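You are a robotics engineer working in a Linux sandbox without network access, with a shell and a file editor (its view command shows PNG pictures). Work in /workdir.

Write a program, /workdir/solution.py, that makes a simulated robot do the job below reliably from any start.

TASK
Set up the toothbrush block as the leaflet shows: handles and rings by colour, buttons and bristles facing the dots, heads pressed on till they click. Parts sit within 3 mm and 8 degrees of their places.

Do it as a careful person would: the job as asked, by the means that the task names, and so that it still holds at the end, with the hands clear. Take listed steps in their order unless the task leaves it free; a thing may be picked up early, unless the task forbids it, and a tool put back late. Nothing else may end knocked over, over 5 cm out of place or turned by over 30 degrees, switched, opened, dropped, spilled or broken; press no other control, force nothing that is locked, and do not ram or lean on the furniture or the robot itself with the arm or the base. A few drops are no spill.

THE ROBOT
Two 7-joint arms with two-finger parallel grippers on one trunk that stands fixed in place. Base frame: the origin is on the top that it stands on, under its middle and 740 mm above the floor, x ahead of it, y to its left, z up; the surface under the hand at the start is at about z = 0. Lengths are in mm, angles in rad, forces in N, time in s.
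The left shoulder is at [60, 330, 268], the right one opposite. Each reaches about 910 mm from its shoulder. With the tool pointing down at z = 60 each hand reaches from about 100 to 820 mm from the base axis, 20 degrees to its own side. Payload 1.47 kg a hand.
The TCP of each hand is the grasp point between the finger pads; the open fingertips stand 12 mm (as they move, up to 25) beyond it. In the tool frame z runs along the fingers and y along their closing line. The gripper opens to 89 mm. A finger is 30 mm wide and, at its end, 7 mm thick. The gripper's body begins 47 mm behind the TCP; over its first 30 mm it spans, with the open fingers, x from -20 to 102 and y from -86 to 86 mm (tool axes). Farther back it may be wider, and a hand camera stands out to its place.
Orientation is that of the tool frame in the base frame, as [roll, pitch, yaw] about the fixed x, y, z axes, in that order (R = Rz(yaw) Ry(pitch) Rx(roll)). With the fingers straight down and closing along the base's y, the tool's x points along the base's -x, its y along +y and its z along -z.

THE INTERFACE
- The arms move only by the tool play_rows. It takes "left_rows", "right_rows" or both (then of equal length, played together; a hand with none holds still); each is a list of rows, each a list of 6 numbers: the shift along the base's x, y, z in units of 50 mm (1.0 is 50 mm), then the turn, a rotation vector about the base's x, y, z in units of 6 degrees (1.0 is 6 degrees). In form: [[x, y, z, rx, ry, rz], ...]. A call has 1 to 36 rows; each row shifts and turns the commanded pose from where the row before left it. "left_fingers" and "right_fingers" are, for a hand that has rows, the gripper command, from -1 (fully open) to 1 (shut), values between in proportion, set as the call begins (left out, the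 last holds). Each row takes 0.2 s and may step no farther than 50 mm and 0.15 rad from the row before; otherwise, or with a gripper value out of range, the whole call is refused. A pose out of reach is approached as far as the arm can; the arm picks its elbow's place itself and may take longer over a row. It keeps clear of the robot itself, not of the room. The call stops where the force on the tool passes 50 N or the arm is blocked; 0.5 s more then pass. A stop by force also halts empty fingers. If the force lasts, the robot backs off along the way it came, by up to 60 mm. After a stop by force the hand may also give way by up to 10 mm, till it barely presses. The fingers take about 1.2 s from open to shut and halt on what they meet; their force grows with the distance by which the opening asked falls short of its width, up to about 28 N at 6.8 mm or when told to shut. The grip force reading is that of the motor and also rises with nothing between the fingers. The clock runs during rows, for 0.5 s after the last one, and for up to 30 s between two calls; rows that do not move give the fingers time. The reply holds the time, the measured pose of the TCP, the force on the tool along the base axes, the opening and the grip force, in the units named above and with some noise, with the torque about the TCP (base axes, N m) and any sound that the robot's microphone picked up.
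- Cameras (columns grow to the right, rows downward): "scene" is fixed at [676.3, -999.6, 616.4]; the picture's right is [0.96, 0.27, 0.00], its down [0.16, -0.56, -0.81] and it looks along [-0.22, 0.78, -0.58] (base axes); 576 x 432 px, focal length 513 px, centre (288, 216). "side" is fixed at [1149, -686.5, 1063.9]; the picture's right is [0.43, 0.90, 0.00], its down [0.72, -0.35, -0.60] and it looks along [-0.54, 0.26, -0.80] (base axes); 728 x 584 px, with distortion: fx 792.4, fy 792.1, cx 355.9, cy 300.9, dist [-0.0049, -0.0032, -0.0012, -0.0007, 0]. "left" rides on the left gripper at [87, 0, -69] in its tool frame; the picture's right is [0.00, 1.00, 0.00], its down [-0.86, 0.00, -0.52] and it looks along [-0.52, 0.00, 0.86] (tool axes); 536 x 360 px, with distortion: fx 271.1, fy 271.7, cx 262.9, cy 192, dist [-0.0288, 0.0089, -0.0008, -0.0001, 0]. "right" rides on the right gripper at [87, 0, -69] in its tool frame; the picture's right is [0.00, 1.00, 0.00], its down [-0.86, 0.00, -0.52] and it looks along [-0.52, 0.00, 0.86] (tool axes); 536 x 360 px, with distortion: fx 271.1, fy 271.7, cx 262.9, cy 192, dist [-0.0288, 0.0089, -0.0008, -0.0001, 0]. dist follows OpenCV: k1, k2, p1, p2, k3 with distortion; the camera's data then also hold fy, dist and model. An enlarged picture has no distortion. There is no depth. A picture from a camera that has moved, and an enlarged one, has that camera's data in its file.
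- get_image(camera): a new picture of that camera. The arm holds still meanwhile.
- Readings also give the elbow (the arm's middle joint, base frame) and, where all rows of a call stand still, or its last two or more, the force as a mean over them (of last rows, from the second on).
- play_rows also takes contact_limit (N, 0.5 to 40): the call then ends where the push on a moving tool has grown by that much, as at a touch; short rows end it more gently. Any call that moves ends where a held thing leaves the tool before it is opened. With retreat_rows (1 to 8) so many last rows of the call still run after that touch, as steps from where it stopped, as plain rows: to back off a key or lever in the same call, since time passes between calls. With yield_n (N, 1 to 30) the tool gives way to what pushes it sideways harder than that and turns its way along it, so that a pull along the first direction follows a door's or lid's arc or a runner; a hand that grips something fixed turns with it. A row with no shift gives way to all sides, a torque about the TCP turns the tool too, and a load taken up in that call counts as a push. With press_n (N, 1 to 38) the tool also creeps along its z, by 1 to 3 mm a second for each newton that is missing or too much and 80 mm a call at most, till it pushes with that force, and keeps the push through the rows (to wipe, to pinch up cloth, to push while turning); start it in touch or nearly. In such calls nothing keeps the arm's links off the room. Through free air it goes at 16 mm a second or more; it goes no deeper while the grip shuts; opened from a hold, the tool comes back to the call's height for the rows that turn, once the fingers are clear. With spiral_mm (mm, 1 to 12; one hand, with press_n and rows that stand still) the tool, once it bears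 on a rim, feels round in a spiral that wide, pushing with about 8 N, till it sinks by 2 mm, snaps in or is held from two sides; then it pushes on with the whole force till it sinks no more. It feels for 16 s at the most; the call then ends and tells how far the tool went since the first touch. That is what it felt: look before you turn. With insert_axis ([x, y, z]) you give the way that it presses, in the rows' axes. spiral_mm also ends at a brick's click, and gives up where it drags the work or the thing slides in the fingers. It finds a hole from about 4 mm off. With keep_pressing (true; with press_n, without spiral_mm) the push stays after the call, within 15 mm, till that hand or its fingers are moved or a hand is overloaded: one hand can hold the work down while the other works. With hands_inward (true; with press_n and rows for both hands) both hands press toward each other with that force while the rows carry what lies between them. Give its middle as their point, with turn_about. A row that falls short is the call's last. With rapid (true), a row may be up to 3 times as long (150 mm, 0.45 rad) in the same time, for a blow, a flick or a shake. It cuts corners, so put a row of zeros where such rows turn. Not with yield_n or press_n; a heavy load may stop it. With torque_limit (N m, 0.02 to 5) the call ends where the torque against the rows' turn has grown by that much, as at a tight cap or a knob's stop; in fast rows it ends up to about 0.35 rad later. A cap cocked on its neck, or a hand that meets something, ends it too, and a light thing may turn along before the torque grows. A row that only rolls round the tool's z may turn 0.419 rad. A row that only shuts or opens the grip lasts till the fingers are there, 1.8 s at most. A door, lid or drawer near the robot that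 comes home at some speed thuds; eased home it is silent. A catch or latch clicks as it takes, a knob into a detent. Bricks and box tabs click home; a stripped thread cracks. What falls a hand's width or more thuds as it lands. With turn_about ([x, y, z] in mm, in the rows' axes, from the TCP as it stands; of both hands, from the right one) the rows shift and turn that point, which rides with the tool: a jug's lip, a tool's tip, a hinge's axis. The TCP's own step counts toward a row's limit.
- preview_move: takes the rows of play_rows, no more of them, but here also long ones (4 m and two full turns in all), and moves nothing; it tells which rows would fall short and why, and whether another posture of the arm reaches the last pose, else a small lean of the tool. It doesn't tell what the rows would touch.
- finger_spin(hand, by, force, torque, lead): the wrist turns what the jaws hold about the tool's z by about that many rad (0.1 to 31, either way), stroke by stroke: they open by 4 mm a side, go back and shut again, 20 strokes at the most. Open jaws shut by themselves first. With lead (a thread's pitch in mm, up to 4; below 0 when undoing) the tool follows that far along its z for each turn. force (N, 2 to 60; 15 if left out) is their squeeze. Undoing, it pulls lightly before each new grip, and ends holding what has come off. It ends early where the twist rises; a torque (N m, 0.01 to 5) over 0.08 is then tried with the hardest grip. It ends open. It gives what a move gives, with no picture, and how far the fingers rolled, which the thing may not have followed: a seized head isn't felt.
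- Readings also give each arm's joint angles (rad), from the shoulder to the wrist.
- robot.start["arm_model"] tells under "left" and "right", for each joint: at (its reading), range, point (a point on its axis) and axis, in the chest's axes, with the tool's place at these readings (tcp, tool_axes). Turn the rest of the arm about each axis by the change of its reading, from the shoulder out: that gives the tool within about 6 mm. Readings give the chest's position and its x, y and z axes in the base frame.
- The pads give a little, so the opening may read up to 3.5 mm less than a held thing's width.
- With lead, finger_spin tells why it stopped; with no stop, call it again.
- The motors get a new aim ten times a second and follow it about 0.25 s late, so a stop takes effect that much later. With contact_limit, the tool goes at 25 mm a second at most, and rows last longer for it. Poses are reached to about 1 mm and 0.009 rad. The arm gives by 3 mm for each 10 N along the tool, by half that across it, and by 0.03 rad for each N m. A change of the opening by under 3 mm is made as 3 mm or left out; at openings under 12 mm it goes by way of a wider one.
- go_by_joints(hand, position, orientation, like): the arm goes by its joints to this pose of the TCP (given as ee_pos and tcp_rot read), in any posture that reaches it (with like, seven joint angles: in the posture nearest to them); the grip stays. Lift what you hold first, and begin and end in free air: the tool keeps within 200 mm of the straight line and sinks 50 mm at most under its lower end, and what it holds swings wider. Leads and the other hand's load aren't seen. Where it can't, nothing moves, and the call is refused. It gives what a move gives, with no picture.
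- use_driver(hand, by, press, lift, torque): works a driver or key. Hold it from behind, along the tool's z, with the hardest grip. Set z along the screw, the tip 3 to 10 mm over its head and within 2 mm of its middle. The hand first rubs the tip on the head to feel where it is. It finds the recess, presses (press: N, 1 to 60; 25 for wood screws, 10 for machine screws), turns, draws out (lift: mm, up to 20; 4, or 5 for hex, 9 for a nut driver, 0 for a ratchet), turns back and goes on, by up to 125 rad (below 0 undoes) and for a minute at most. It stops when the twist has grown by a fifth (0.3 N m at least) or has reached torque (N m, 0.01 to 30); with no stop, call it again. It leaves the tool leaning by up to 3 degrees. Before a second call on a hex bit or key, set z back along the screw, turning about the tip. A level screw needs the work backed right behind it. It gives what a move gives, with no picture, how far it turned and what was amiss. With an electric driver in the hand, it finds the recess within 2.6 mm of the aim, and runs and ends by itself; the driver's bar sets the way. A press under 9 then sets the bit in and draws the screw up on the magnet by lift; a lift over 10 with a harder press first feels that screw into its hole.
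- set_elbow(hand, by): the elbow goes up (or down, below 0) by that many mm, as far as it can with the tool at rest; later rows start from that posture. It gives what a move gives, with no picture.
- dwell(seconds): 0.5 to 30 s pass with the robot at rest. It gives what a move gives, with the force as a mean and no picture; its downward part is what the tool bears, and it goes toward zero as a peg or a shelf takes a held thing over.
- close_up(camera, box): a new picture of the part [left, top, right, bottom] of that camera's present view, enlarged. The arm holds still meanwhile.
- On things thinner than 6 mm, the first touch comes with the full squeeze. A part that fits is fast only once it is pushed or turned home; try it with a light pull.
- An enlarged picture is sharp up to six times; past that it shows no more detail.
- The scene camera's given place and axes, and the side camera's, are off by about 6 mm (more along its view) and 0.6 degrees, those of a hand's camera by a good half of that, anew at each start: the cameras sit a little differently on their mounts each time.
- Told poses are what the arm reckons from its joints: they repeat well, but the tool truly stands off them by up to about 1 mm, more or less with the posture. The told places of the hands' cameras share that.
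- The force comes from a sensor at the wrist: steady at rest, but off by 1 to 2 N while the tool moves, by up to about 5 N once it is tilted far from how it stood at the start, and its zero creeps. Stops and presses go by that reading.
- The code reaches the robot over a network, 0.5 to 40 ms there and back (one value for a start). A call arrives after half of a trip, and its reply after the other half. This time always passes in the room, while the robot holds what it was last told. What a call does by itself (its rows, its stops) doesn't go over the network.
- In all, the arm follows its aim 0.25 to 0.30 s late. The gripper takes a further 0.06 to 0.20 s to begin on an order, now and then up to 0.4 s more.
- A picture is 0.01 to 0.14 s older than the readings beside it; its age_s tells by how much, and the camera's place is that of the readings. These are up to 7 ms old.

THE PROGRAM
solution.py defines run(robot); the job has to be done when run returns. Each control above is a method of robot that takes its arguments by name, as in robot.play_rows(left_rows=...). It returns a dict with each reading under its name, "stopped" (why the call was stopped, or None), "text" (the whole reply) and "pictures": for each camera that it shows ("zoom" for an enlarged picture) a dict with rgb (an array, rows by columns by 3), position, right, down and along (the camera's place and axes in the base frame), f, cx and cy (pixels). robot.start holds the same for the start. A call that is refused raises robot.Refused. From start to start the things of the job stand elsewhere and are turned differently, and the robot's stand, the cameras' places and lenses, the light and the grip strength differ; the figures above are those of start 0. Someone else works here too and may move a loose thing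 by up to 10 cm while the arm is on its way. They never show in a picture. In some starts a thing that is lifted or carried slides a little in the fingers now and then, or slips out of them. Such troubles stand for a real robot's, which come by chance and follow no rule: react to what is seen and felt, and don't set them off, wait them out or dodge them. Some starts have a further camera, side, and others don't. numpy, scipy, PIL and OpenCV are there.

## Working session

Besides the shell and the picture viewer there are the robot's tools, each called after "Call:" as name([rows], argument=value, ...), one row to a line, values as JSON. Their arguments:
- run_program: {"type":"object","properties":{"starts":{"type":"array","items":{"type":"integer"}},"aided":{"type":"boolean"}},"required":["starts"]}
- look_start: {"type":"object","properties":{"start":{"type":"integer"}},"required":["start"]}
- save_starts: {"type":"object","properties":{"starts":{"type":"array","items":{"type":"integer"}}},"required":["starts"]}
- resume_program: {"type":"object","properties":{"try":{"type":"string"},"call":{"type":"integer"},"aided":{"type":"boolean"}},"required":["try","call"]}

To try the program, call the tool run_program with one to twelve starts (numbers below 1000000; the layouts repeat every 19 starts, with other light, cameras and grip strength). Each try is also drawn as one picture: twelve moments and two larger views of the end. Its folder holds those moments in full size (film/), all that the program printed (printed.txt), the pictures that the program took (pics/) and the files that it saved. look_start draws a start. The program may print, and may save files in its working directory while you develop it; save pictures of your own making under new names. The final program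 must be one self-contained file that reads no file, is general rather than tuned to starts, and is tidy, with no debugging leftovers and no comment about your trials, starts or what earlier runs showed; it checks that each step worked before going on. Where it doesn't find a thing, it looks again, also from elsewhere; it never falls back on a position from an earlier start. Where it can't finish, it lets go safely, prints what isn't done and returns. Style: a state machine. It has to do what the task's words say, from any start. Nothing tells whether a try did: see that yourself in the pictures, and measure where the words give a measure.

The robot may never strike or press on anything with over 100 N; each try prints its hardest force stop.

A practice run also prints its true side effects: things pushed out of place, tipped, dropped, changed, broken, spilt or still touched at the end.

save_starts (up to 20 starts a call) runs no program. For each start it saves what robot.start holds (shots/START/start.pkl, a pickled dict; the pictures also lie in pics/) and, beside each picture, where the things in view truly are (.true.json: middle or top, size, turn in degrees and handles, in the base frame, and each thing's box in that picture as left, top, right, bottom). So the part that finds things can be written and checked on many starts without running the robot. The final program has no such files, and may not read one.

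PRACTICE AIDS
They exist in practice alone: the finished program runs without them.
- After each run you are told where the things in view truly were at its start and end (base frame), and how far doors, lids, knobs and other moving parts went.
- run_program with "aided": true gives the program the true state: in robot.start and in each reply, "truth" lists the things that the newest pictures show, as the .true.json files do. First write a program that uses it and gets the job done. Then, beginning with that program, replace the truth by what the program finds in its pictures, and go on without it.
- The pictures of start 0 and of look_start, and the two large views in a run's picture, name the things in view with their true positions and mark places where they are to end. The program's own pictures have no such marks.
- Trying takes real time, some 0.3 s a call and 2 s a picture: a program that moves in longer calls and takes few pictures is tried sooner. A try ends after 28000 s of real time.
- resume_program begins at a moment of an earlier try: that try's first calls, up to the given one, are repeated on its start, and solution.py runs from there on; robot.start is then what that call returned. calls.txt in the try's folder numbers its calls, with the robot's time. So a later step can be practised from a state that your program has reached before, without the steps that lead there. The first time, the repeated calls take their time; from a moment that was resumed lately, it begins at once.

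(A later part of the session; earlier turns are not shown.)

```bash
cd /workdir && cat src/f_plan.py src/e_eyes.py
```

```text
# --------------------------------------------------------------------------- planning grips

@dataclass
class Plan:
    cost: float
    arm: Arm
    hold: Hold
    grip: np.ndarray        # the tool's pose in the part's frame
    over_part: np.ndarray   # the postures from which the hand goes straight down
    over_goal: np.ndarray
    base: Thing             # None where the part is only set down on the table, to be taken anew
    seat: np.ndarray        # the part's goal in the frame of that base

    @property
    def goal(self):
        return self.base.pose @ self.seat if self.base else self.seat


LIFT_OFF = 20.0
AZIMUTHS = np.arange(0, 360, 10) * DEG
ROLLS = np.arange(-40, 41, 10) * DEG
LEANS = np.array([0, 12, -12, 24, -24, 35, -35, 45, -45, 55, -55]) * DEG
MOST_LEAN = 58 * DEG


class Planner:
    """Chooses grips that leave room for the hand both where a part is and where it goes."""

    def __init__(self, room):
        self.room = room
        self.failed = []    # plans that did not work; like ones are put last

    def descents(self, arm, tools, opening, rise, floor, watched, without, beside=(), slant=0.0):
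        """What it costs to go down to each tool pose, and the postures to start from.

        The fingers have to stay over the floor, and the camera should see the watched points.
        The fingers may enclose the solids named as beside them.  With a slant, the way comes
        from the side to which the hand leans, and only its last part is straight down.
        """
        def on_the_way(poses, height):
            return shifted(poses, height * UP - slant * max(height - LIFT_OFF, 0) * unit(poses[:, :3, 2] * (1, 1, 0)))

        solids, fingers = self.room.solids(arm, without), finger_balls(opening)
        taller = [solid for solid in solids if solid.pose[2, 3] + np.abs(solid.pose[2, :3]) @ solid.half > floor + 1]
        tips, body = carried(tools, fingers), carried(tools, BODY_BALLS)
        spare = np.where((tips[..., 2] - tips[..., 3]).min(1) > floor + 0.9, 50.0, 0.0)
        spare = np.minimum.reduce([spare, (body[..., 2] - body[..., 3]).min(1), 10 * gaps(body, beside)])
        for height in np.cumsum([0, 6, 7, 8, 10, 12, 14, 16, 18, 20, 22, 24, 26]):
            if not (still := spare > 1).any():
                break
            poses = on_the_way(tools[still], min(height, rise))
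            spare[still] = np.minimum.reduce([spare[still], gaps(carried(poses, fingers), taller),
                                              gaps(carried(poses, BODY_BALLS), taller) - 2])
        costs, postures, still = np.full(len(tools), np.inf), np.zeros((len(tools), 7)), spare > 1
        if still.any():
            low, usable = arm.postures(tools[still])
            high = low
            for height in np.linspace(0, rise, 5):
                high, also = arm.postures(on_the_way(tools[still], height), high)
                usable &= self.room.clearance(arm, high, BODY_BALLS, taller) > 3
            usable &= also & (np.abs(high - low).max(1) < 1.2)
            strain = 2 * np.maximum(np.abs(low[:, 6]) - 2.2, 0) + 2 * np.maximum(0.95 - high[:, 3], 0) + 0.05 * np.abs(low[:, 6])
            unseen = 1 - in_sight(raised(tools[still], 30), watched, taller, opening).mean(1)
            tried = sum(np.exp(-2 * length(high - posture) ** 2) for plan in self.failed if plan.arm is arm
                        for posture in (plan.over_part, plan.over_goal))
            costs[still] = np.where(usable, 10 / np.minimum(spare[still], 25) + strain + 2 * unseen + tried + 4 * np.abs(tools[still, 2, 1]), np.inf)
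            postures[still] = high
        return costs, postures

    def stack(self, base):
        """A part, with the others that stand on the same axis."""
        return [thing for thing in self.room.things if thing.base and thing.pose is not None
                and base.kind is not BLOCK and length((thing.pose - base.pose)[:2, 3]) < 10]

    def picks(self, arm, part, most_lean=np.pi):
        """Ways to take a part, the plainest first: a cost, the hold, the grips' lean and azimuths, the descents."""
        tilt, floor = tilt_of(part.pose), part.lowest(part.pose)
        slants = [0.0, 0.6] if part.corners()[:, 2].max() < 40 else [0.0]
        if np.sin(tilt) < 0.14:
            fans = [(AZIMUTHS, np.pi * round(tilt / np.pi))]
        else:
            fans = [(azimuth_of(side * part.pose[2, :3]) + ROLLS, -side * tilt) for side in (1, -1)]
        choices = itertools.product(enumerate(part.kind.holds), LEANS, fans)
        choices = [(0.4 * rank + 1.5 * (abs(lean) + abs(lean + own)) + lean ** 2 + (lean + own) ** 2, hold, wrapped(lean + own), azimuths)
                   for (rank, hold), lean, (azimuths, own) in choices]
        for cost, hold, lean, azimuths in sorted(choices, key=lambda choice: choice[0]):
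            if hold.side is not None:
                azimuths = azimuths[np.abs(wrapped(azimuths - hold.side, np.pi)) < 5.01 * DEG]
            for slant in slants if len(azimuths) and abs(lean) <= most_lean else ():
                costs, postures = self.descents(
                    arm, part.pose @ hold.grips(azimuths, lean), hold.opening, max(CRUISE - floor, 45),
                    floor, part.corners(), self.stack(part), part.solids(), slant)
                if np.isfinite(costs).any():
                    yield cost, hold, lean, azimuths, costs + 3 * slant, postures

    def to_seat(self, arm, part):
        """The best plan that takes a part straight to its place, or None."""
        seat, best = raised(part.seat, CLICK_TRAVEL * (part.kind is HEAD)), None
        goal = part.base.pose @ seat
        mouth = apply(goal, circle(part.kind.solids[0].half[0], part.kind.lead, 8))
        for cost, hold, lean, azimuths, pick_costs, over_part in self.picks(arm, part, MOST_LEAN):
            if best and best.cost < cost + 0.8:
                break
            others = azimuths[0] + AZIMUTHS
            costs, over_goal = self.descents(arm, goal @ hold.grips(others, lean), hold.opening,
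                                             max(CRUISE - goal[2, 3], part.kind.lead + 30), goal[2, 3], mouth,
                                             [part, *self.stack(part.base)])
            turns = others - azimuths[:, None]
            alike = np.abs(wrapped(turns, part.kind.period or 10 * DEG)) < DEG
            total = np.where(alike, cost + pick_costs[:, None] + costs, np.inf)
            i, j = np.unravel_index(total.argmin(), total.shape)
            if total[i, j] < (best.cost if best else np.inf):
                best = Plan(total[i, j], arm, hold, hold.grips(azimuths, lean)[i], over_part[i], over_goal[j],
                            part.base, spun(seat, turns[i, j]))
        return best

    def to_table(self, arm, part, spots):
        """A plan that sets a part down at one of the spots, upright or so that it can be righted, or None."""
        picks = sorted(itertools.islice(self.picks(arm, part), 40), key=lambda pick: pick[0] + pick[4].min())
        tilts = np.array([0, 20, 40] if part.kind is RING else [0, 90] if tilt_of(part.pose) > 1 else [0]) * DEG
        useless = set()
        for tilt, (cost, hold, lean, azimuths, pick_costs, over_part), spot in itertools.product(tilts, picks, spots):
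            if abs(abs(lean) - tilt) > MOST_LEAN:
                continue
            i = pick_costs.argmin()
            grip = hold.grips(azimuths, lean)[i]
            goals = np.array([tool_down(azimuth, lean - np.sign(lean) * tilt) for azimuth in AZIMUTHS]) @ inverse(grip)
            middles = goals[:, :3, 3] + goals[:, :3, 2] * part.kind.height / 2
            goals = shifted(goals, (spot - middles) * (1, 1, 0) - UP * part.lowest(goals[0]))
            costs, over_goal = self.descents(arm, goals @ grip, hold.opening, CRUISE, 0, spot[None], [part])
            for j in np.argsort(costs)[:np.isfinite(costs).sum()]:
                if (lie := (*spot, j // 3, lean > 0)) in useless:
                    continue
                if tilt < 1 or any(self.picks(arm, replace(part, pose=goals[j]), 40 * DEG)):
                    return Plan(cost + pick_costs[i] + costs[j] + 5, arm, hold, grip, over_part[i], over_goal[j],
                                None, goals[j])
                useless.add(lie)
        return None

    def free_spots(self, part, block, leaflet):
        """Clear places on the table to both sides of the block, in easy reach of the arm that is nearer to it."""
        arm = min(self.room.arms, key=lambda arm: length(block.middle() - arm.chain.shoulder))
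        along = [(x, y, 0) for x in range(-330, 331, 30) for y in range(-120, 121, 30)]
        spots = apply(upright(*block.pose[:2, 3], 8, yaw_of(leaflet.pose)), along)
        room = np.min([solid.distance(spots) for solid in self.room.solids(arm, [part])], 0)
        reach = length((spots - arm.chain.shoulder)[:, :2])
        worth = np.minimum(room, 95) - 0.1 * length(spots - part.middle()) - np.maximum(np.abs(reach - 420) - 150, 0)
        chosen = []
        for spot in spots[room > 40][np.argsort(-worth[room > 40])]:
            if all(length(spot - other) > 80 for other in chosen):
                chosen.append(spot)
        return chosen[:4]

    def to_press(self, arm, head):
        """The tool's pose with its palm on a head that is home, and the posture over it."""
        top = apply(head.goal(), UP * (HEAD.height - PALM))
        tools = np.array([shifted(tool_down(azimuth), top) for azimuth in AZIMUTHS])
        costs, postures = self.descents(arm, tools, PRESS_OPENING, 115, BLOCK_TOP, head.corners(), self.stack(head.base))
        if not np.isfinite(costs).any():
            raise Setback("there is no room to press the head on")
        return tools[costs.argmin()], postures[costs.argmin()]


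# --------------------------------------------------------------------------- looking

def in_sight(tools, points, blockers, opening):
    """Which of the points (m, 3) a hand's camera sees from each tool pose (n, 4, 4)."""
    local = (points - tools[:, None, :3, 3]) @ tools[:, :3, :3]
    x, y, z = np.moveaxis(apply(inverse(LENS), local), -1, 0)
    seen = (np.abs(x) < 0.88 * z) & (np.abs(y) < 0.56 * z)
    for solid in finger_solids(opening):
        seen &= ~solid.hides(LENS[:3, 3], local)
    for solid in blockers:
        rows, columns = np.nonzero(seen)
        seen[rows, columns] = ~solid.hides((tools @ LENS)[rows, :3, 3], points[columns])
    return seen


class Eyes:
    """Takes the hands' cameras to where they see the things, and measures the things."""

    def __init__(self, robot, room):
        self.robot, self.room = robot, room

    def fixed(self):
        cameras = [camera for camera in self.robot.start["pictures"] if camera not in HANDS]
        return [View(self.robot.get_image(camera=camera)["pictures"][camera]) for camera in cameras]

    def wide(self, arm):
        time.sleep(0.3)
        return View(self.robot.get_image(camera=arm.name)["pictures"][arm.name], arm.mount, arm.opening)

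    def zoom(self, arm, points, margin):
        """An enlarged picture of the points, with a margin in mm round them."""
        picture = self.robot.start["pictures"][arm.name]
        size = np.array(picture["rgb"].shape[1::-1])
        seen = apply(inverse(arm.pose @ LENS @ arm.mount), points)
        pixels = picture["f"] * np.vstack([(seen[:, :2] + side) / np.maximum(seen[:, 2:], 20) for side in (-margin, margin)])
        pixels = np.clip(pixels + (picture["cx"], picture["cy"]), 0, size)
        half = size / 2 * np.clip((np.ptp(pixels, axis=0) / size).max(), 1 / 6, 0.95)
        middle = np.clip((pixels.min(0) + pixels.max(0)) / 2, half, size - half)
        time.sleep(0.3)
        reply = self.robot.close_up(camera=arm.name, box=np.hstack([middle - half, middle + half]).tolist())
        return View(reply["pictures"]["zoom"], arm.mount, arm.opening)

    def face(self, arm, thing, earlier=(), toward=(), elevation=55 * DEG):
        """Takes a camera to where it sees a thing, from another side than the earlier views or from a given one."""
        middle, tools, costs = thing.middle(), [], []
        sides = np.array([azimuth_of(view.eye - middle) for view in earlier])
        for azimuth, steep, height, aside in itertools.product(
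                np.arange(0, 360, 15) * DEG, np.array([33, 45, 56, 68]) * DEG, (280, 350, 430), (0, -0.55, 0.55)):
            eye = middle + (height - middle[2]) * (UP + np.array([np.cos(azimuth), np.sin(azimuth), 0]) / np.tan(steep))
            tool = tool_down(azimuth + aside)
            tools.append(shifted(tool, eye - apply(tool, LENS[:3, 3])))
            costs.append(length(eye - middle) / 200 + 1.5 * abs(steep - elevation) + 0.5 * abs(aside)
                         + 3 * min((wrapped(azimuth - side) ** 2 for side in toward), default=0)
                         + np.sum(np.maximum(2.0 - np.abs(wrapped(azimuth - sides)), 0) ** 2))
        tools, solids = np.array(tools), self.room.solids(arm, [thing, arm.load])
        costs = np.array(costs) + 6 * (1 - in_sight(tools, thing.corners(), solids, arm.opening).mean(1))
        self.go_to_cheapest(arm, *self.room.stations(arm, tools), costs)

    def go_to_cheapest(self, arm, postures, usable, costs):
        costs = costs + 0.1 * length(postures - arm.joints)
        self.room.travel(arm, *postures[usable][np.argsort(costs[usable])][:8])

    def calibrate(self, arm, block):
        """Finds how a hand's camera sits on its mount, from views of the block from several sides."""
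        views, blockers = [], self.room.solids(arm, [block])
        for _ in range(4):
            self.face(arm, block, views, elevation=68 * DEG)
            views.append(self.zoom(arm, block.corners(), 15 if views else 45))
            seen = fit(block, block.pose, views[-1:], blockers, reach=35, slacks=(4, 3, 2))
            if seen.painted < 0.45:
                raise Lost(block)
            block.pose = seen.pose
        poses = [fit(block, block.pose, [view], blockers, ANY_WAY, reach=20, slacks=(3, 2, 1.4, 1, 0.7, 0.5)).pose
                 for view in views]
        lines = [Outline(block, pose, view, blockers, 60) for pose, view in zip(poses, views)]

        def misses(values):
            found = [values[:6] / (40, 40, 40, 0.07, 0.07, 0.07)]
            for pose, line in zip(poses, lines):
                line.view.pose = line.view.told @ frame(values[:3], values[3:6])
                points = apply(upright(*values[6:8], 0, values[8]) @ inverse(pose), line.points)
                found.append((line.view.project(points) - line.pixels).ravel() / line.scale / 30)
            return np.hstack(found)

        best = least_squares(misses, [*np.zeros(6), *block.pose[:2, 3], yaw_of(block.pose)], x_scale="jac")
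        if np.sqrt(np.mean(best.fun[6:] ** 2)) * 30 > 1.2:
            raise Setback("the views of the block do not agree")
        arm.mount, arm.calibrated = frame(best.x[:3], best.x[3:6]), True
        block.pose = upright(*best.x[6:8], 0, best.x[8])

    def spot_large(self, thing, views):
        """Finds the leaflet or the block in whole pictures."""
        stances = [pose for pose in standing(thing.kind) if thing.kind is BLOCK or pose[0, 1] > -0.2]
        blockers = [solid for other in self.room.things for solid in other.solids()]
        fits = [fit(thing, pose, [view], reach=12, slacks=(6, 4, 3, 2))
                for view in views for _, pose in search(thing, view, stances, blockers)]
        fits = [seen for seen in fits if seen.share > 0.45 and seen.worth > 1.36]
        if fits:
            thing.pose = max(fits, key=lambda seen: seen.worth + 0.5 * seen.share).pose

    def spot_parts(self, arm, view, alike, stances):
        """Looks for parts that look alike in a whole picture, and makes sure of each in an enlarged one."""
        wanted = [part for part in alike if part.pose is None]
        kind, blockers, fits = alike[0].kind, self.room.solids(arm), []
        for _, pose in search(alike[0], view, stances, blockers, 4) if wanted else ():
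            lying = kind is RING or tilt_of(pose) > 0
            close = self.zoom(arm, apply(pose, kind.corners), 14)
            seen = recognise(alike[0], pose, [close], blockers, TIPPING if lying else ON_TABLE)
            if seen.share > 0.6 and seen.worth > (1.38 if lying else 1.2):
                fits.append(seen)
            if sum(seen.worth > 1.55 for seen in fits) == len(wanted):
                break
        for seen in sorted(fits, key=lambda seen: -seen.worth):
            middle = apply(seen.pose, UP * kind.height / 2)
            if wanted and all(solid.distance(middle) > 2 for solid in self.room.solids(arm)):
                wanted[0].pose = seen.pose
                self.unmask(wanted.pop(0))

    def unmask(self, part):
        """What was taken for a smaller part inside this one is only a piece of it."""
        for other in self.room.things:
            if other.base and other.pose is not None and not other.done and other.kind.height < part.kind.height:
                if any(solid.distance(other.middle()) < 0 for solid in part.solids()):
                    other.pose = None

    def spot_rack(self, arm, rack, heads):
        """The rack runs on from the two heads on its first pegs, one way or the other."""
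        ends = [head.pose[:3, 3] for head in heads]
        if abs(length(ends[1] - ends[0]) - 50) < 6:
            guesses = [upright(*a[:2], 0, azimuth_of(b - a)) for a, b in (ends, ends[::-1])]
            self.face(arm, heads[0], toward=yaw_of(guesses[0]) + np.array([-0.5, 0.5]) * np.pi, elevation=68 * DEG)
            view, blockers = self.wide(arm), self.room.solids(arm)
            rack.pose = max((fit(rack, guess, [view], blockers, reach=0) for guess in guesses), key=lambda seen: seen.sharp).pose

    def measure(self, arm, thing):
        """The pose of a part as seen from two sides or more."""
        blockers, expected, views = self.room.solids(arm, [thing]), [thing.pose], []
        flats = yaw_of(thing.pose) + np.arange(45, 360, 90) * DEG if thing.kind is TUBE else ()
        self.face(arm, thing, toward=[yaw_of(thing.pose) - np.pi / 2] if thing.kind is HANDLE else flats)
        while len(views) < 5:
            views.append(self.zoom(arm, np.vstack([thing.corners(), apply(expected[0], thing.kind.corners)]), 16))
            seen = recognise(thing, thing.pose, views, blockers, ANY_WAY if views[1:] else TIPPING,
                             4 if views[2:] else 16, expected)
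            if seen.worth < 0.8:
                break
            thing.pose = seen.pose
            if len(views) > 1 and seen.weakest > 0.52 or len(views) > 2 and seen.sharp > 0.55:
                return self.seek_button(arm, thing, views, blockers) if thing.kind is HANDLE else seen.pose
            self.face(arm, thing, views, flats)
        raise Lost(thing)

    def seek_button(self, arm, handle, views, blockers):
        """Looks at a handle from further sides till one view faces its button; gives the pose that it shows."""
        sightings = [find_button(handle, view, blockers) for view in views]
        while True:
            clearness, pose = max(sightings, key=lambda sighting: sighting[0])
            if clearness > 0.72 or len(views) > 5:
                return pose
            self.face(arm, handle, views, [azimuth_of(-pose[:3, 1])] if clearness > 0.25 else (), 40 * DEG)
            views.append(self.zoom(arm, handle.corners(), 16))
            sightings.append(find_button(handle, views[-1], blockers))

    def touch_up(self, arm, thing):
        """Corrects a thing's place from where the camera is now."""
        view = self.zoom(arm, thing.corners(), 10)
        seen = fit(thing, thing.pose, [view], self.room.solids(arm, [thing]), ON_TABLE[:2], 6)
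        if seen.share > 0.4:
            if seen.worth < 0.85 or length(seen.pose[:3, 3] - thing.pose[:3, 3]) > 5:
                raise Lost(thing)
            thing.pose = seen.pose

    def see_load(self, arm, base, mouth, felt):
        """Finds how a held part sits in the fingers and, in the same picture, where its base is."""
        part = arm.load
        part.pose = arm.pose @ arm.load_pose
        views = [self.zoom(arm, np.array([part.pose[:3, 3], mouth, mouth - 25 * UP]), 2 * part.kind.radius)]
        if part.kind is not RING:
            views.append(self.zoom(arm, np.vstack([part.corners(), mouth]), 12))
        seen = fit_held(part, views, self.room.solids(arm, [part, base]), felt)
        if seen.sharp > 0.3:
            part.pose, arm.load_pose = seen.pose, inverse(arm.pose) @ seen.pose
        if base:
            rings = [thing for thing in self.room.things if thing.kind is RING and thing.base is base and thing.done]
            top = rings[0] if rings else base
            seen = fit(top, top.pose, views, self.room.solids(arm, [top, base]), ON_TABLE[:2] / 10, 4)
            if seen.share > 0.15 and seen.sharp < 0.3:
                raise Lost(top)
            if seen.share > 0.08:
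                top.pose, base.pose = seen.pose, shifted(base.pose, (seen.pose - base.pose)[:3, 3] * (1, 1, 0))

    def confirm(self, arm, thing):
        """Makes sure that a thing still is where it was; looks from up to three sides."""
        blockers, views = self.room.solids(arm, [thing]), []
        in_view = in_sight(arm.pose[None], thing.corners(), blockers, arm.opening).mean() >= 0.5
        for _ in range(3):
            if views or not in_view or length((arm.pose @ LENS)[:3, 3] - thing.middle()) > 450:
                self.face(arm, thing, views)
            views.append(self.zoom(arm, thing.corners(), 12))
            seen = fit(thing, thing.pose, views, blockers, reach=4)
            found = seen.worth > 1.05 or len(views) > 1 and seen.weakest > 0.52
            if found and not (thing.done and length((seen.pose - thing.pose)[:3, 3]) > 2.8):
                return
        raise Lost(thing)

    def lookouts(self, near):
        """Goes from one place to the next that shows most of the table not yet seen; yields the arm that looks."""
        cells = grid(900, 60) + 15 * UP
        shoulders = np.array([arm.chain.shoulder for arm in self.room.arms])
        cells = cells[(cells[:, 0] > -70) & (length(cells[:, None, :2] - shoulders[:, :2]).min(1) < 800)]
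        wanted = np.exp(-length(cells - near) / 250)
        for _ in range(14):
            offers = []
            for arm in self.room.arms:
                places = np.vstack([circle(radius, 340, count, *arm.chain.shoulder[:2])
                                    for radius, count in ((250, 10), (390, 14), (530, 18))])
                tools = np.array([shifted(tool_down(azimuth), place) for place in places[places[:, 0] > 40]
                                  for azimuth in np.arange(0, 360, 45) * DEG])
                postures, usable = self.room.stations(arm, tools)
                clear = ramp(length(cells - (tools @ LENS)[:, None, :3, 3]), 800, 520) * usable[:, None]
                clear[usable] *= in_sight(tools[usable], cells, self.room.solids(arm), arm.opening)
                offers.append(((clear @ wanted).max() * (1 if arm.calibrated else 0.4), arm, postures, usable, clear))
            gain, arm, postures, usable, clear = max(offers, key=lambda offer: offer[0])
            self.go_to_cheapest(arm, postures, usable, -5 * clear @ wanted / gain)
            wanted *= 1 - 0.85 * clear[np.argmin(length(postures - arm.joints))]
            yield arm
```

```bash
cd /workdir && cat src/b_shapes.py; cat x_dev.py; cat dev.py
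```

```text
# --------------------------------------------------------------------------- shapes

@dataclass
class Solid:
    """A box, or a cylinder about its own z, swollen by a pad."""
    pose: np.ndarray
    half: tuple
    round: bool = False
    pad: float = 0.0

    def at(self, pose):
        return Solid(pose @ self.pose, self.half, self.round, self.pad)

    def local(self, points):
        return (points - self.pose[:3, 3]) @ self.pose[:3, :3]

    def distance(self, points):
        x, y, z = np.moveaxis(np.abs(self.local(points)), -1, 0)
        if self.round:
            x, y = np.hypot(x, y), np.zeros_like(y)
        over = np.array([x - self.half[0], y - self.half[1], z - self.half[2]])
        return np.sqrt((np.maximum(over, 0) ** 2).sum(0)) + np.minimum(over.max(0), 0) - self.pad

    def hides(self, eyes, points):
        """Whether the sight lines from eyes to points pass through the solid's box."""
        start, end = self.local(eyes), self.local(points)
        half = (np.array(self.half) + 0.8 * self.pad) * ((0.85, 0.85, 1) if self.round else 1)
        first, second = (-half - start) / (end - start + 1e-9), (half - start) / (end - start + 1e-9)
        return np.maximum(np.minimum(first, second).max(-1), 0) < np.minimum(np.maximum(first, second).min(-1), 0.995)


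def box(xs, ys, zs):
    spans = np.array([xs, ys, zs], float)
    return Solid(frame(spans.mean(1)), tuple(np.abs(spans[:, 1] - spans[:, 0]) / 2))


def post(radius, low, high, x=0.0, y=0.0):
    return Solid(frame((x, y, (low + high) / 2)), (radius, radius, (high - low) / 2), True)


def circle(radius, z, count, x=0.0, y=0.0):
    angles = (np.arange(count) + 0.5) * 2 * np.pi / count
    return np.column_stack([x + radius * np.cos(angles), y + radius * np.sin(angles), np.full(count, z)])


def polygon(corners, z, step):
    corners = np.array([(x, y, z) for x, y in corners], float)
    return np.vstack([np.linspace(a, b, round(length(b - a) / step), endpoint=False)
                      for a, b in zip(corners, np.roll(corners, -1, 0))])


def rectangle(xs, ys, z, step):
    return polygon([(xs[0], ys[0]), (xs[1], ys[0]), (xs[1], ys[1]), (xs[0], ys[1])], z, step)


class Patch:
    """A flat patch on a thing's face, given by its border counterclockwise.

    An edge is four vectors: its middle, its way, and the normals of the two faces that meet in it.
    The paint names what sets the inside off from its surroundings in a picture.
    """

    def __init__(self, paint, border, pose=np.eye(4)):
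        start, end, normal = apply(pose, border), apply(pose, np.roll(border, -1, 0)), pose[:3, 2]
        outward = 0.01 * unit(np.cross(end - start, normal))
        self.paint = paint
        self.edges = np.stack([(start + end) / 2, end - start, outward + normal, outward - normal], 1)


class Body:
    """A stack of round or oval sections (z, radius in x[, radius in y]) about the z of a pose."""

    def __init__(self, paint, sections, pose=np.eye(4), sides=40, bore=0.0):
        self.paint, self.to_own, self.bore = paint, inverse(pose), bore
        self.sections = rows = np.array([(row[1], row[-1], row[0]) for row in sections], float)
        ends = rows[[0, -1]] * (0.01, 0.01, 1)
        between = [np.linspace(a, b, 1 + int(length(b - a) / 2.5), endpoint=False) for a, b in zip(rows, rows[1:])]
        net = apply(pose, np.vstack([ends[:1], *between, rows[-1:], ends[1:]])[:, None] * circle(1, 1, sides))
        after = np.roll(net, -1, 1)
        faces = unit(np.cross(after[1:] - net[:-1], net[1:] - after[:-1]))
        around = np.stack([(net + after)[1:-1] / 2, (after - net)[1:-1], faces[:-1], faces[1:]], 2)
        along = np.stack([(net[1:] + net[:-1]) / 2, net[1:] - net[:-1], faces, np.roll(faces, 1, 1)], 2)[1:-1]
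        self.edges = np.vstack([around.reshape(-1, 4, 3), along.reshape(-1, 4, 3)])

    def encloses(self, points):
        x, y, z = np.moveaxis(apply(self.to_own, points), -1, 0)
        a, b = (np.maximum(np.interp(z, self.sections[:, 2], self.sections[:, i], 0, 0) - 0.1, 1e-6) for i in (0, 1))
        return ((x / a) ** 2 + (y / b) ** 2 < 1) & (np.hypot(x, y) >= self.bore)


@dataclass
class Hold:
    """A way to take a part: a point of its axis lies between the pads."""
    height: float       # of that point
    width: float        # of the part there
    depth: float        # from the fingertips to that point
    offset: float = 0   # of that point along the tool's x
    side: float = None  # the one azimuth, with its opposite, that the tool's x may have
    play: float = 9     # by which the fingers stand wider than the part on their way to it

    @property
    def opening(self):
        return self.width + self.play

    def grips(self, azimuths, lean):
        """Tool poses in the part's frame."""
        back = frame((-self.offset, 0, self.depth - fingertips(self.width)))
        return np.array([raised(tool_down(azimuth, lean), self.height) @ back for azimuth in azimuths])


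@dataclass(eq=False)
class Kind:
    """A sort of thing: its shape, its looks, and where the fingers take it."""
    solids: list
    pieces: list
    mark: tuple = ()        # a paint, and a point that always shows it
    grain: float = 4.0      # the step of a search for it
    period: float = 0.0     # the turn about its axis after which it looks the same; 0 for any
    holds: tuple = ()       # the best one first
    lead: float = 0.0       # the way it goes down into or over its seat

    def __post_init__(self):
        self.edges = np.vstack([piece.edges for piece in self.pieces])
        self.owners = np.repeat(np.arange(len(self.pieces)), [len(piece.edges) for piece in self.pieces])
        self.flat = np.array([isinstance(piece, Patch) for piece in self.pieces])[self.owners]
        self.sharp = np.sum(self.edges[:, 2] * self.edges[:, 3], 1) < 0.8
        self.height = self.edges[:, 0, 2].max()
        self.radius = length(self.edges[:, 0, :2]).max()
        diagonals = np.array(list(itertools.product((-1, 1), repeat=3)))
        self.corners = self.edges[(self.edges[:, 0] @ diagonals.T).argmax(0), 0]

    def showing(self, eye):
        """The edges that show from an eye in the thing's frame, and which of them bound its outline."""
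        facing = np.einsum("ij,ikj->ki", unit(eye - self.edges[:, 0]), self.edges[:, 2:])
        bounding = np.where(self.flat, facing[0] > 0.2, facing[0] * facing[1] < 0)
        chosen = np.flatnonzero(bounding | self.sharp & (facing.min(0) > 0.1))
        middles = self.edges[chosen, :1]
        rays = middles + np.geomspace(0.6, 160, 40)[:, None] * unit(eye - middles)
        for piece in self.pieces:
            if isinstance(piece, Body):
                clear = ~piece.encloses(rays).any(1)
                chosen, rays = chosen[clear], rays[clear]
        return chosen, bounding[chosen]

    def balls(self):
        """Spheres (x, y, z, radius) that fill the thing roughly."""
        rows = []
        for solid in self.solids:
            radius, reach = solid.half[0], max(solid.half[2] - solid.half[0], 0)
            heights = np.linspace(-reach, reach, 2 + int(reach / 5))
            rows += [(*(solid.pose[:3, 3] + z * UP), radius) for z in heights]
        return np.array(rows)


HOLES = {"teal": (-98, 14.2), "pink": (-36, 14.2), "tube": (22, 15.7), "beaker": (88, 28.0)}    # x and radius
BLOCK_TOP, HOLE_FLOOR, RACK_TOP = 30.0, 7.0, 10.0
FRONT = frame(turn=(np.pi / 2, 0, 0))                           # z toward a part's front
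SHEET = frame((0, -96, 3), (62 * DEG, 0, 0))                    # the leaflet's face, y up the page
FULL_TURN = 2 * np.pi

BLOCK = Kind([box((-128, 128), (-42, 42), (0, BLOCK_TOP))],
             [Patch("grey", rectangle((-128, 128), (-42, 42), BLOCK_TOP, 6)),
              *(Patch("dark", circle(radius, BLOCK_TOP, 36, x)) for x, radius in HOLES.values()),
              *(Patch(colour, circle(6, BLOCK_TOP, 24, HOLES[colour][0], -28)) for colour in ("teal", "pink"))],
             mark=("grey", (-7, 0, BLOCK_TOP)), grain=6, period=FULL_TURN)
RACK = Kind([box((-25, 175), (-25, 25), (0, RACK_TOP))] + [post(5, 0, 26, x) for x in (0, 50, 100, 150)],
            [Patch("light", rectangle((-25, 175), (-25, 25), RACK_TOP, 4))], period=FULL_TURN)
LEAFLET = Kind([box((-220, 220), (-8, 305), (-130, 8)).at(SHEET)],
               [Patch("cool", rectangle((-210, 210), (0, 299), 0, 25), SHEET),
                Patch("dark", rectangle((8, 191), (16, 77), 0, 5), SHEET),
                Patch("light", circle(19, 0, 20, 162, 46), SHEET),
                Patch("dark", polygon([(-195, 219), (-118, 202), (-106, 220), (-180, 236)], 0, 6), SHEET)],
               mark=("grey", apply(SHEET, (52, 62, 0))), grain=8, period=FULL_TURN)
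BUTTON = Body("plain", [(13.15, 4.95), (14.1, 4.55)], raised(FRONT, 88), 24)
HANDLE = Kind([post(13.5, 0, 132), post(4, 132, 158)],
              [Body("own", [(0, 12.2), (1.6, 13.5), (50, 13.55), (80, 13.4), (100, 13.1), (118, 12.2), (132, 10.4)]),
               Body("plain", [(132, 4.55), (137.5, 4.55)], sides=12),
               Body("plain", [(137.5, 2.2), (156, 2.2), (158, 1.2)], sides=10), BUTTON],
              mark=("own", (0, 0, 115)), period=FULL_TURN, lead=23,
              holds=[Hold(100, 26.5, 10), Hold(108, 26, 10), Hold(85, 27, 8, 6), Hold(85, 27, 8, -6)])
RING = Kind([post(10, 0, 6)],
            [Body("own", [(0, 9.3), (0.7, 10), (5.3, 10), (6, 9.3)], bore=6.2),
             Patch("dark", circle(4.9, 5.2, 24)), Patch("dark", circle(4.9, 0.8, 24)[::-1])],
            mark=("own", (7, 0, 6)), grain=2.5, lead=26,
            holds=[Hold(3, 20, 5), Hold(3, 20, 1.7),
                   *(Hold(4.3, 20, 1.7, offset, play=5) for offset in (6, -6, 10, -10, 12, -12))])
HEAD = Kind([post(7.5, 0, 55), post(9, 55, 69, y=-3)],
            [Body("cool", [(0, 7.3), (12, 7.4), (41, 3.5), (56, 3.0)], sides=32),
             Body("cool", [(-2.6, 6.5), (2.6, 6.5)], raised(FRONT, 62.2), 28),
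             *(Body(paint, [(2.6, 1.4), (9.6, 1.4)], spun(raised(FRONT, 62.2), i * np.pi / 4) @ frame((4.25, 0, 0)), 6)
               for i, paint in enumerate(["cool", "blue"] * 4))],
            mark=("cool", (0, 0, 62)), grain=3, period=FULL_TURN, lead=7,
            holds=[Hold(9, 15, 5, play=20), *(Hold(20, 14, 3.5, offset, play=21) for offset in (10, -10)),
                   Hold(35, 12, 5, play=23)])
COVER = Kind([post(13.5, 0, 36)], [Body("cool", [(0, 13.25), (33.5, 13.25), (36, 11)])],
             mark=("blue", (0, 0, 30)), holds=[Hold(22, 27, 9), Hold(22, 27, 8, 6), Hold(22, 27, 8, -6)], lead=34)
TUBE = Kind([post(15, 0, 40), box((-19.5, 19.5), (-13, 13), (40, 85)), box((-23, 23), (-7, 7), (85, 130))],
            [Body("green", [(0, 13), (22, 13.1), (36, 14.2, 12.8)]),
             Body("cool", [(36, 14.2, 12.8), (54, 16, 11.8), (109, 21.2, 3.9)]),
             Body("green", [(109, 21.2, 3.9), (130, 23, 0.6)])],
            mark=("green", (0, 0, 122)), period=np.pi, lead=23,
            holds=[Hold(100, 12, 10, side=0), *(Hold(119, 7, 10, offset, side=0) for offset in (0, 12, -12)),
                   *(Hold(62, 33, 6, offset, side=np.pi / 2, play=21) for offset in (8, -8))])
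BEAKER = Kind([post(29.5, 0, 85)],
              [Body("any", [(0, 26.5), (85, 29.6)], sides=48), Patch("dark", circle(27.1, 85, 72))],
              mark=("any", (0, 0, 85)), grain=3, holds=[Hold(78, 59, 12), Hold(62, 58, 12), Hold(40, 56, 10)], lead=23)


@dataclass(eq=False)
class Thing:
    name: str
    kind: Kind
    colour: str = ""
    base: "Thing" = None        # what it goes in or on
    seat: np.ndarray = None     # its place in the frame of that
    pose: np.ndarray = None     # None while it is not known
    last_seen: np.ndarray = None
    maybe_seated: bool = False  # of one that is lost: its seat is the first place to look at
    ghost: tuple = ()           # of one that is lost: the solids that may still be there
    lifted: bool = False
    done: bool = False
    clicked: bool = False
    attempts: int = 0

    def solids(self):
        return [] if self.pose is None else [solid.at(self.pose) for solid in self.kind.solids]

    def paint(self, name):
        return PAINTS.index(self.colour if name == "own" else name)

    def lowest(self, pose):
        return apply(pose, self.kind.edges[::3, 0])[:, 2].min()

    def goal(self):
        return self.base.pose @ self.seat

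    def corners(self):
        return apply(self.pose, self.kind.corners)

    def middle(self):
        return apply(self.pose, UP * self.kind.height / 2)


# --------------------------------------------------------------------------- the robot's own shape

FULL_OPENING, PALM = 89.0, 46.5
LENS = frame((86.73, 0.3, -69), (0, -0.5443, 0)) @ frame(turn=(0, 0, np.pi / 2))     # a hand's camera in its tool frame
POLE = [post(56, 0, 42), post(46, 42, 80), box((-120, 78), (-28, 28), (79, 102)), post(22, 100, 120, -85),
        post(20, 0, 900).at(frame((0, 0, 95), (0, -0.2, 0)))]
BODY_BALLS = np.array(
    [(x, y, -59, 12.5) for x in (-10, 4, 18) for y in range(-40, 41, 16)]
    + [(3, y, -85, 32) for y in (-22, 0, 22)] + [(0, y, -118, 37) for y in (-17, 17)]
    + [(-43, y, z, 17) for y in (-8, 8) for z in (-93, -109)]
    + [(93, 0, -83, 23), (50, 0, -115, 12), (65, 0, -105, 12), (78, 0, -95, 12)]
    + [(0, 0, z, 52) for z in (-170, -215, -255)])


def fingertips(opening):
    """How far the fingertips stand beyond the TCP."""
    return np.sqrt(55 ** 2 - (opening / 2 - 9) ** 2) - 30


def finger_balls(opening):
    y, z = opening / 2, fingertips(opening)
    one = np.array([(x, y + 3.5, z - back, 3.5) for x in (-12.5, -6, 0, 6, 12.5) for back in (3.5, 9)]
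                   + [(x, y + 7, z - back, 7) for x in (-9, 0, 9) for back in (17, 27, 37)]
                   + [(x, y + 11.5, z - 47, 8.5) for x in (-7, 7)]
                   + [(0, y + 20, z - 55, 11), (0, y + 28, z - 62, 11), (0, y + 41, z - 72, 12)])
    return np.vstack([one, one * (1, -1, 1, 1)])


def finger_solids(opening):
    y, z = opening / 2, fingertips(opening)
    spans = (((0, 7.5), (z - 10, z + 0.5)), ((0, 15), (z - 41, z - 10)), ((3, 50), (z - 75, z - 41)))
    return [box((-16.5, 16.5), side * (y + np.array(ys)), zs) for side in (-1, 1) for ys, zs in spans]


import pickle, traceback, sys
TRUTH={}; LOG=[]; CALLS=[0]; T0=time.time()
def nearest_truth(thing,pose):
    key=thing.name.split()[-1]
    c=[t for L in TRUTH.values() for t in L if t['name'].endswith(key) and (key not in('handle','ring') or t['name'].startswith(thing.colour))]
    return min(c,key=lambda t:length(np.array(t['centre'])-apply(pose,UP*thing.kind.height/2))) if c else None
def terr(thing,pose):
    t=nearest_truth(thing,pose); m=apply(pose,(0,-1.*(thing.kind is HEAD),thing.kind.height/2))
    if t is None: return '@%s y%.1f t%.1f'%(' '.join('%.1f'%x for x in m),yaw_of(pose)/DEG,tilt_of(pose)/DEG)
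    return 'err %s y%.1f t%.1f/%s'%(' '.join('%.1f'%x for x in m-t['centre']), wrapped(yaw_of(pose)-t['yaw']*DEG,thing.kind.period or 1e-9)/DEG, tilt_of(pose)/DEG,t['tilt'])
class Spy:
    def __init__(s,r): s.r=r; s.start=r.start; s.Refused=r.Refused; s.note(r.start)
    def note(s,rep):
        for n in {t['name'] for t in rep.get('truth',())}: TRUTH[n]=[t for t in rep['truth'] if t['name']==n]
    def __getattr__(s,n):
        def f(**k):
            if time.time()-T0>2700: raise TimeoutError('dev cap')
            rep=getattr(s.r,n)(**k); s.note(rep); CALLS[0]+=1
            if 'clock' in rep:
                h=k.get('hand') or ('left' if 'left_rows' in k else 'right')
                x={a[:70]:str(b)[:90] for a,b in rep.items() if not a.startswith(('left_','right_','chest','stopped')) and 'allow' not in a and 'so far' not in a and a not in('text','truth','pictures','clock')}
                if x or rep['stopped'] or 'press_n' in k or k.get('contact_limit') in(4,18,24,30) or k.get(h+'_fingers')==1:
                    print('    #%d'%CALLS[0],sys._getframe(3).f_code.co_name,{a:b for a,b in k.items() if a in('contact_limit','press_n')} or '',rep[h+'_ee_pos'],'F',rep[h+'_wrist_force'],'w',rep[h+'_grip_width'],(rep['stopped'] or '').replace('the force on the tool changed by as much as was asked','TOUCH').split('; the commanded')[0],x or '')
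            return rep
        return f
def slim(v):
    if not hasattr(v,'jpg'): v.jpg=cv2.imencode('.jpg',v.rgb,[cv2.IMWRITE_JPEG_QUALITY,96,cv2.IMWRITE_JPEG_SAMPLING_FACTOR,cv2.IMWRITE_JPEG_SAMPLING_FACTOR_444])[1]
    return {k:x for k,x in v.__dict__.items() if k not in('tones','paints','fingers','rgb')}|{'fingers':[f.__dict__ for f in v.fingers]}
def spy_fit(fn):
    def g(thing,pose,views,blockers=(),ways=ON_TABLE,reach=8.,*a,**k):
        f=fn(thing,pose,views,blockers,ways,reach,*a,**k); by=sys._getframe(1).f_code.co_name
        if by not in('recognise','spot_large','calibrate','find_button') and sys._getframe(2).f_code.co_name not in('recognise','fit_held'):
            LOG.append(dict(name=thing.name,colour=thing.colour,by=by,pose=pose,views=[slim(v) for v in views],blockers=[b.__dict__ for b in blockers],ways=ways,reach=reach,out=f.pose,truth=nearest_truth(thing,f.pose)))
            print('  [%d] #%d'%(len(LOG)-1,CALLS[0]),by,thing.name.replace("brush's ",''),len(views),'p%.2f s%.2f sh%.2f'%(f.painted,f.sharp,f.share),'d',*(f.pose-pose)[:3,3].round(1),terr(thing,f.pose))
        return f
    return g
fit=spy_fit(fit); recognise=spy_fit(recognise)
_held=fit_held
def fit_held(part,views,blockers,felt):
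    def see_held(): return spy_fit(lambda *a:_held(part,views,blockers,felt))(part,part.pose,views,blockers,np.zeros((5,6)),2 if felt else 9)
    return (lambda:see_held())()
def spy_state(n):
    fn=getattr(Job,n)
    def g(self):
        print(n.upper(),self.part.name if self.part else '','#%d'%CALLS[0],'%ds'%(time.time()-T0)); r=fn(self)
        if n=='make_plan' and self.plan:
            p=self.plan; print('  plan',p.arm.name,'%.1f'%p.cost,tuple(p.hold.__dict__.values()),'lean %.0f'%(180-tilt_of(p.grip)/DEG),p.over_part.round(1),p.over_goal.round(1),'' if p.base else 'RELAY %s'%p.goal[:3,3].round())
        if n=='measure' and self.part and self.part.pose is not None and length((self.part.base.pose@self.part.seat-self.part.pose)[:3,3])<30:
            P=inverse(self.part.base.pose@self.part.seat)@self.part.pose; print('  seat',P[:3,3].round(1),('y%.1f'%(self.twist(self.part)/DEG))*bool(self.part.kind.period)+('/%.1f'%(self.twist(self.part.base)/DEG))*(self.part.kind is HEAD),r)
        return r
    setattr(Job,n,g)
for st in State:
    if st.value: spy_state(st.value)
def run(robot):
    try: Job(Spy(robot)).run()
    except Exception: print(traceback.format_exc())
    pickle.dump(LOG[:300],open('log.pkl','wb')); print(' '*3000)
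import glob,time,sys,os
for _f in sorted(glob.glob('/workdir/src/[a-y]_*.py')): exec(compile(open(_f).read(),_f,'exec'))
from truth import *
from rect import hcat,vcat,rect
KN={'block':BLOCK,'handle':HANDLE,'ring':RING,'head':HEAD,'cover':COVER,'tube':TUBE,'beaker':BEAKER,'leaflet':LEAFLET}
def tthing(t):
    k=KN[t['name'].split()[-1]]; c=t['name'].split()[0]
    P=upright(*t['centre'][:2],t['centre'][2]-t['size'][2]/2,t['yaw']*DEG)
    if k is HEAD: P=P@frame((0,1,0))
    return Thing(t['name'],k,c,pose=P)
def draw(view,items,txt='',sc=1):
    im=cv2.resize(view.rgb,None,fx=sc,fy=sc,interpolation=cv2.INTER_AREA if sc<1 else cv2.INTER_CUBIC)
    for th,P,*bl in items:
        o=Outline(th,P,view,bl[0] if bl else ())
        for p,b in zip(o.pixels,o.bounding): cv2.circle(im,tuple((((p+.5)*sc-.5)*8).round().astype(int).tolist()),5,(255,0,0) if b else (0,0,255),-1,cv2.LINE_AA,3)
    cv2.putText(im,txt,(2,12),0,.42,(255,255,255),3); cv2.putText(im,txt,(2,12),0,.42,(0,0,0),1)
    return im
def perr(P,Q): return (P[:3,3]-Q[:3,3]).round(1).tolist(), round(float(wrapped(yaw_of(P)-yaw_of(Q))/DEG),1)
def mkview(d):
    v=View.__new__(View); v.__dict__.update(d); v.rgb=d['rgb'] if 'rgb' in d else cv2.imdecode(d['jpg'],1); v.fingers=[Solid(**f) for f in d['fingers']]; return v
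def load(run):
    L=pickle.load(open(f'/workdir/runs/{run}/log.pkl','rb'))
    for e in L:
        e['views']=[mkview(v) for v in e['views']]; e['blockers']=[Solid(**b) for b in e['blockers']]
        e['thing']=Thing(e['name'],KN.get(e['name'].split()[-1],RACK),e['colour'])
    return L
def show(L,idx,out='pics/m.png',cols=3,key='out',sc=1):
    ims=[draw(v,[(L[i]['thing'],L[i][key],L[i]['blockers'])],f"{i} {L[i]['name']}",sc) for i in idx for v in L[i]['views']]
    vcat([hcat(ims[i:i+cols]) for i in range(0,len(ims),cols)],out)
def finals(L): return [i for i,e in enumerate(L) if len(e['views'])>1 and (i+1==len(L) or len(L[i+1]['views'])==1)]
def crop(e,v,P,c,r,px=380,txt=''):
    p=v.project(apply(P,c)); R=r*v.scale(apply(P,c)); sc=px/2/R
    M=np.array([[sc,0,px/2-p[0]*sc],[0,sc,px/2-p[1]*sc]]); im=cv2.warpAffine(v.rgb,M,(px,px),flags=cv2.INTER_CUBIC)
    o=Outline(e['thing'],P,v,())
    for q,b in zip(o.pixels,o.bounding): cv2.circle(im,tuple((((q-p)*sc+px/2)*8).round().astype(int).tolist()),6,(255,0,0) if b else (0,0,255),-1,cv2.LINE_AA,3)
    cv2.putText(im,txt,(2,12),0,.42,(0,0,0),1); return im
def wides(run):
    out=[]
    for f in sorted(glob.glob(f'/workdir/runs/{run}/pics/*.png')):
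        if f.endswith(('left.png','right.png')):
            d=json.load(open(f[:-4]+'.json')); d['rgb']=cv2.imread(f)[...,::-1]; v=View(d,opening=89); v.file=f; out.append(v)
    return out
```

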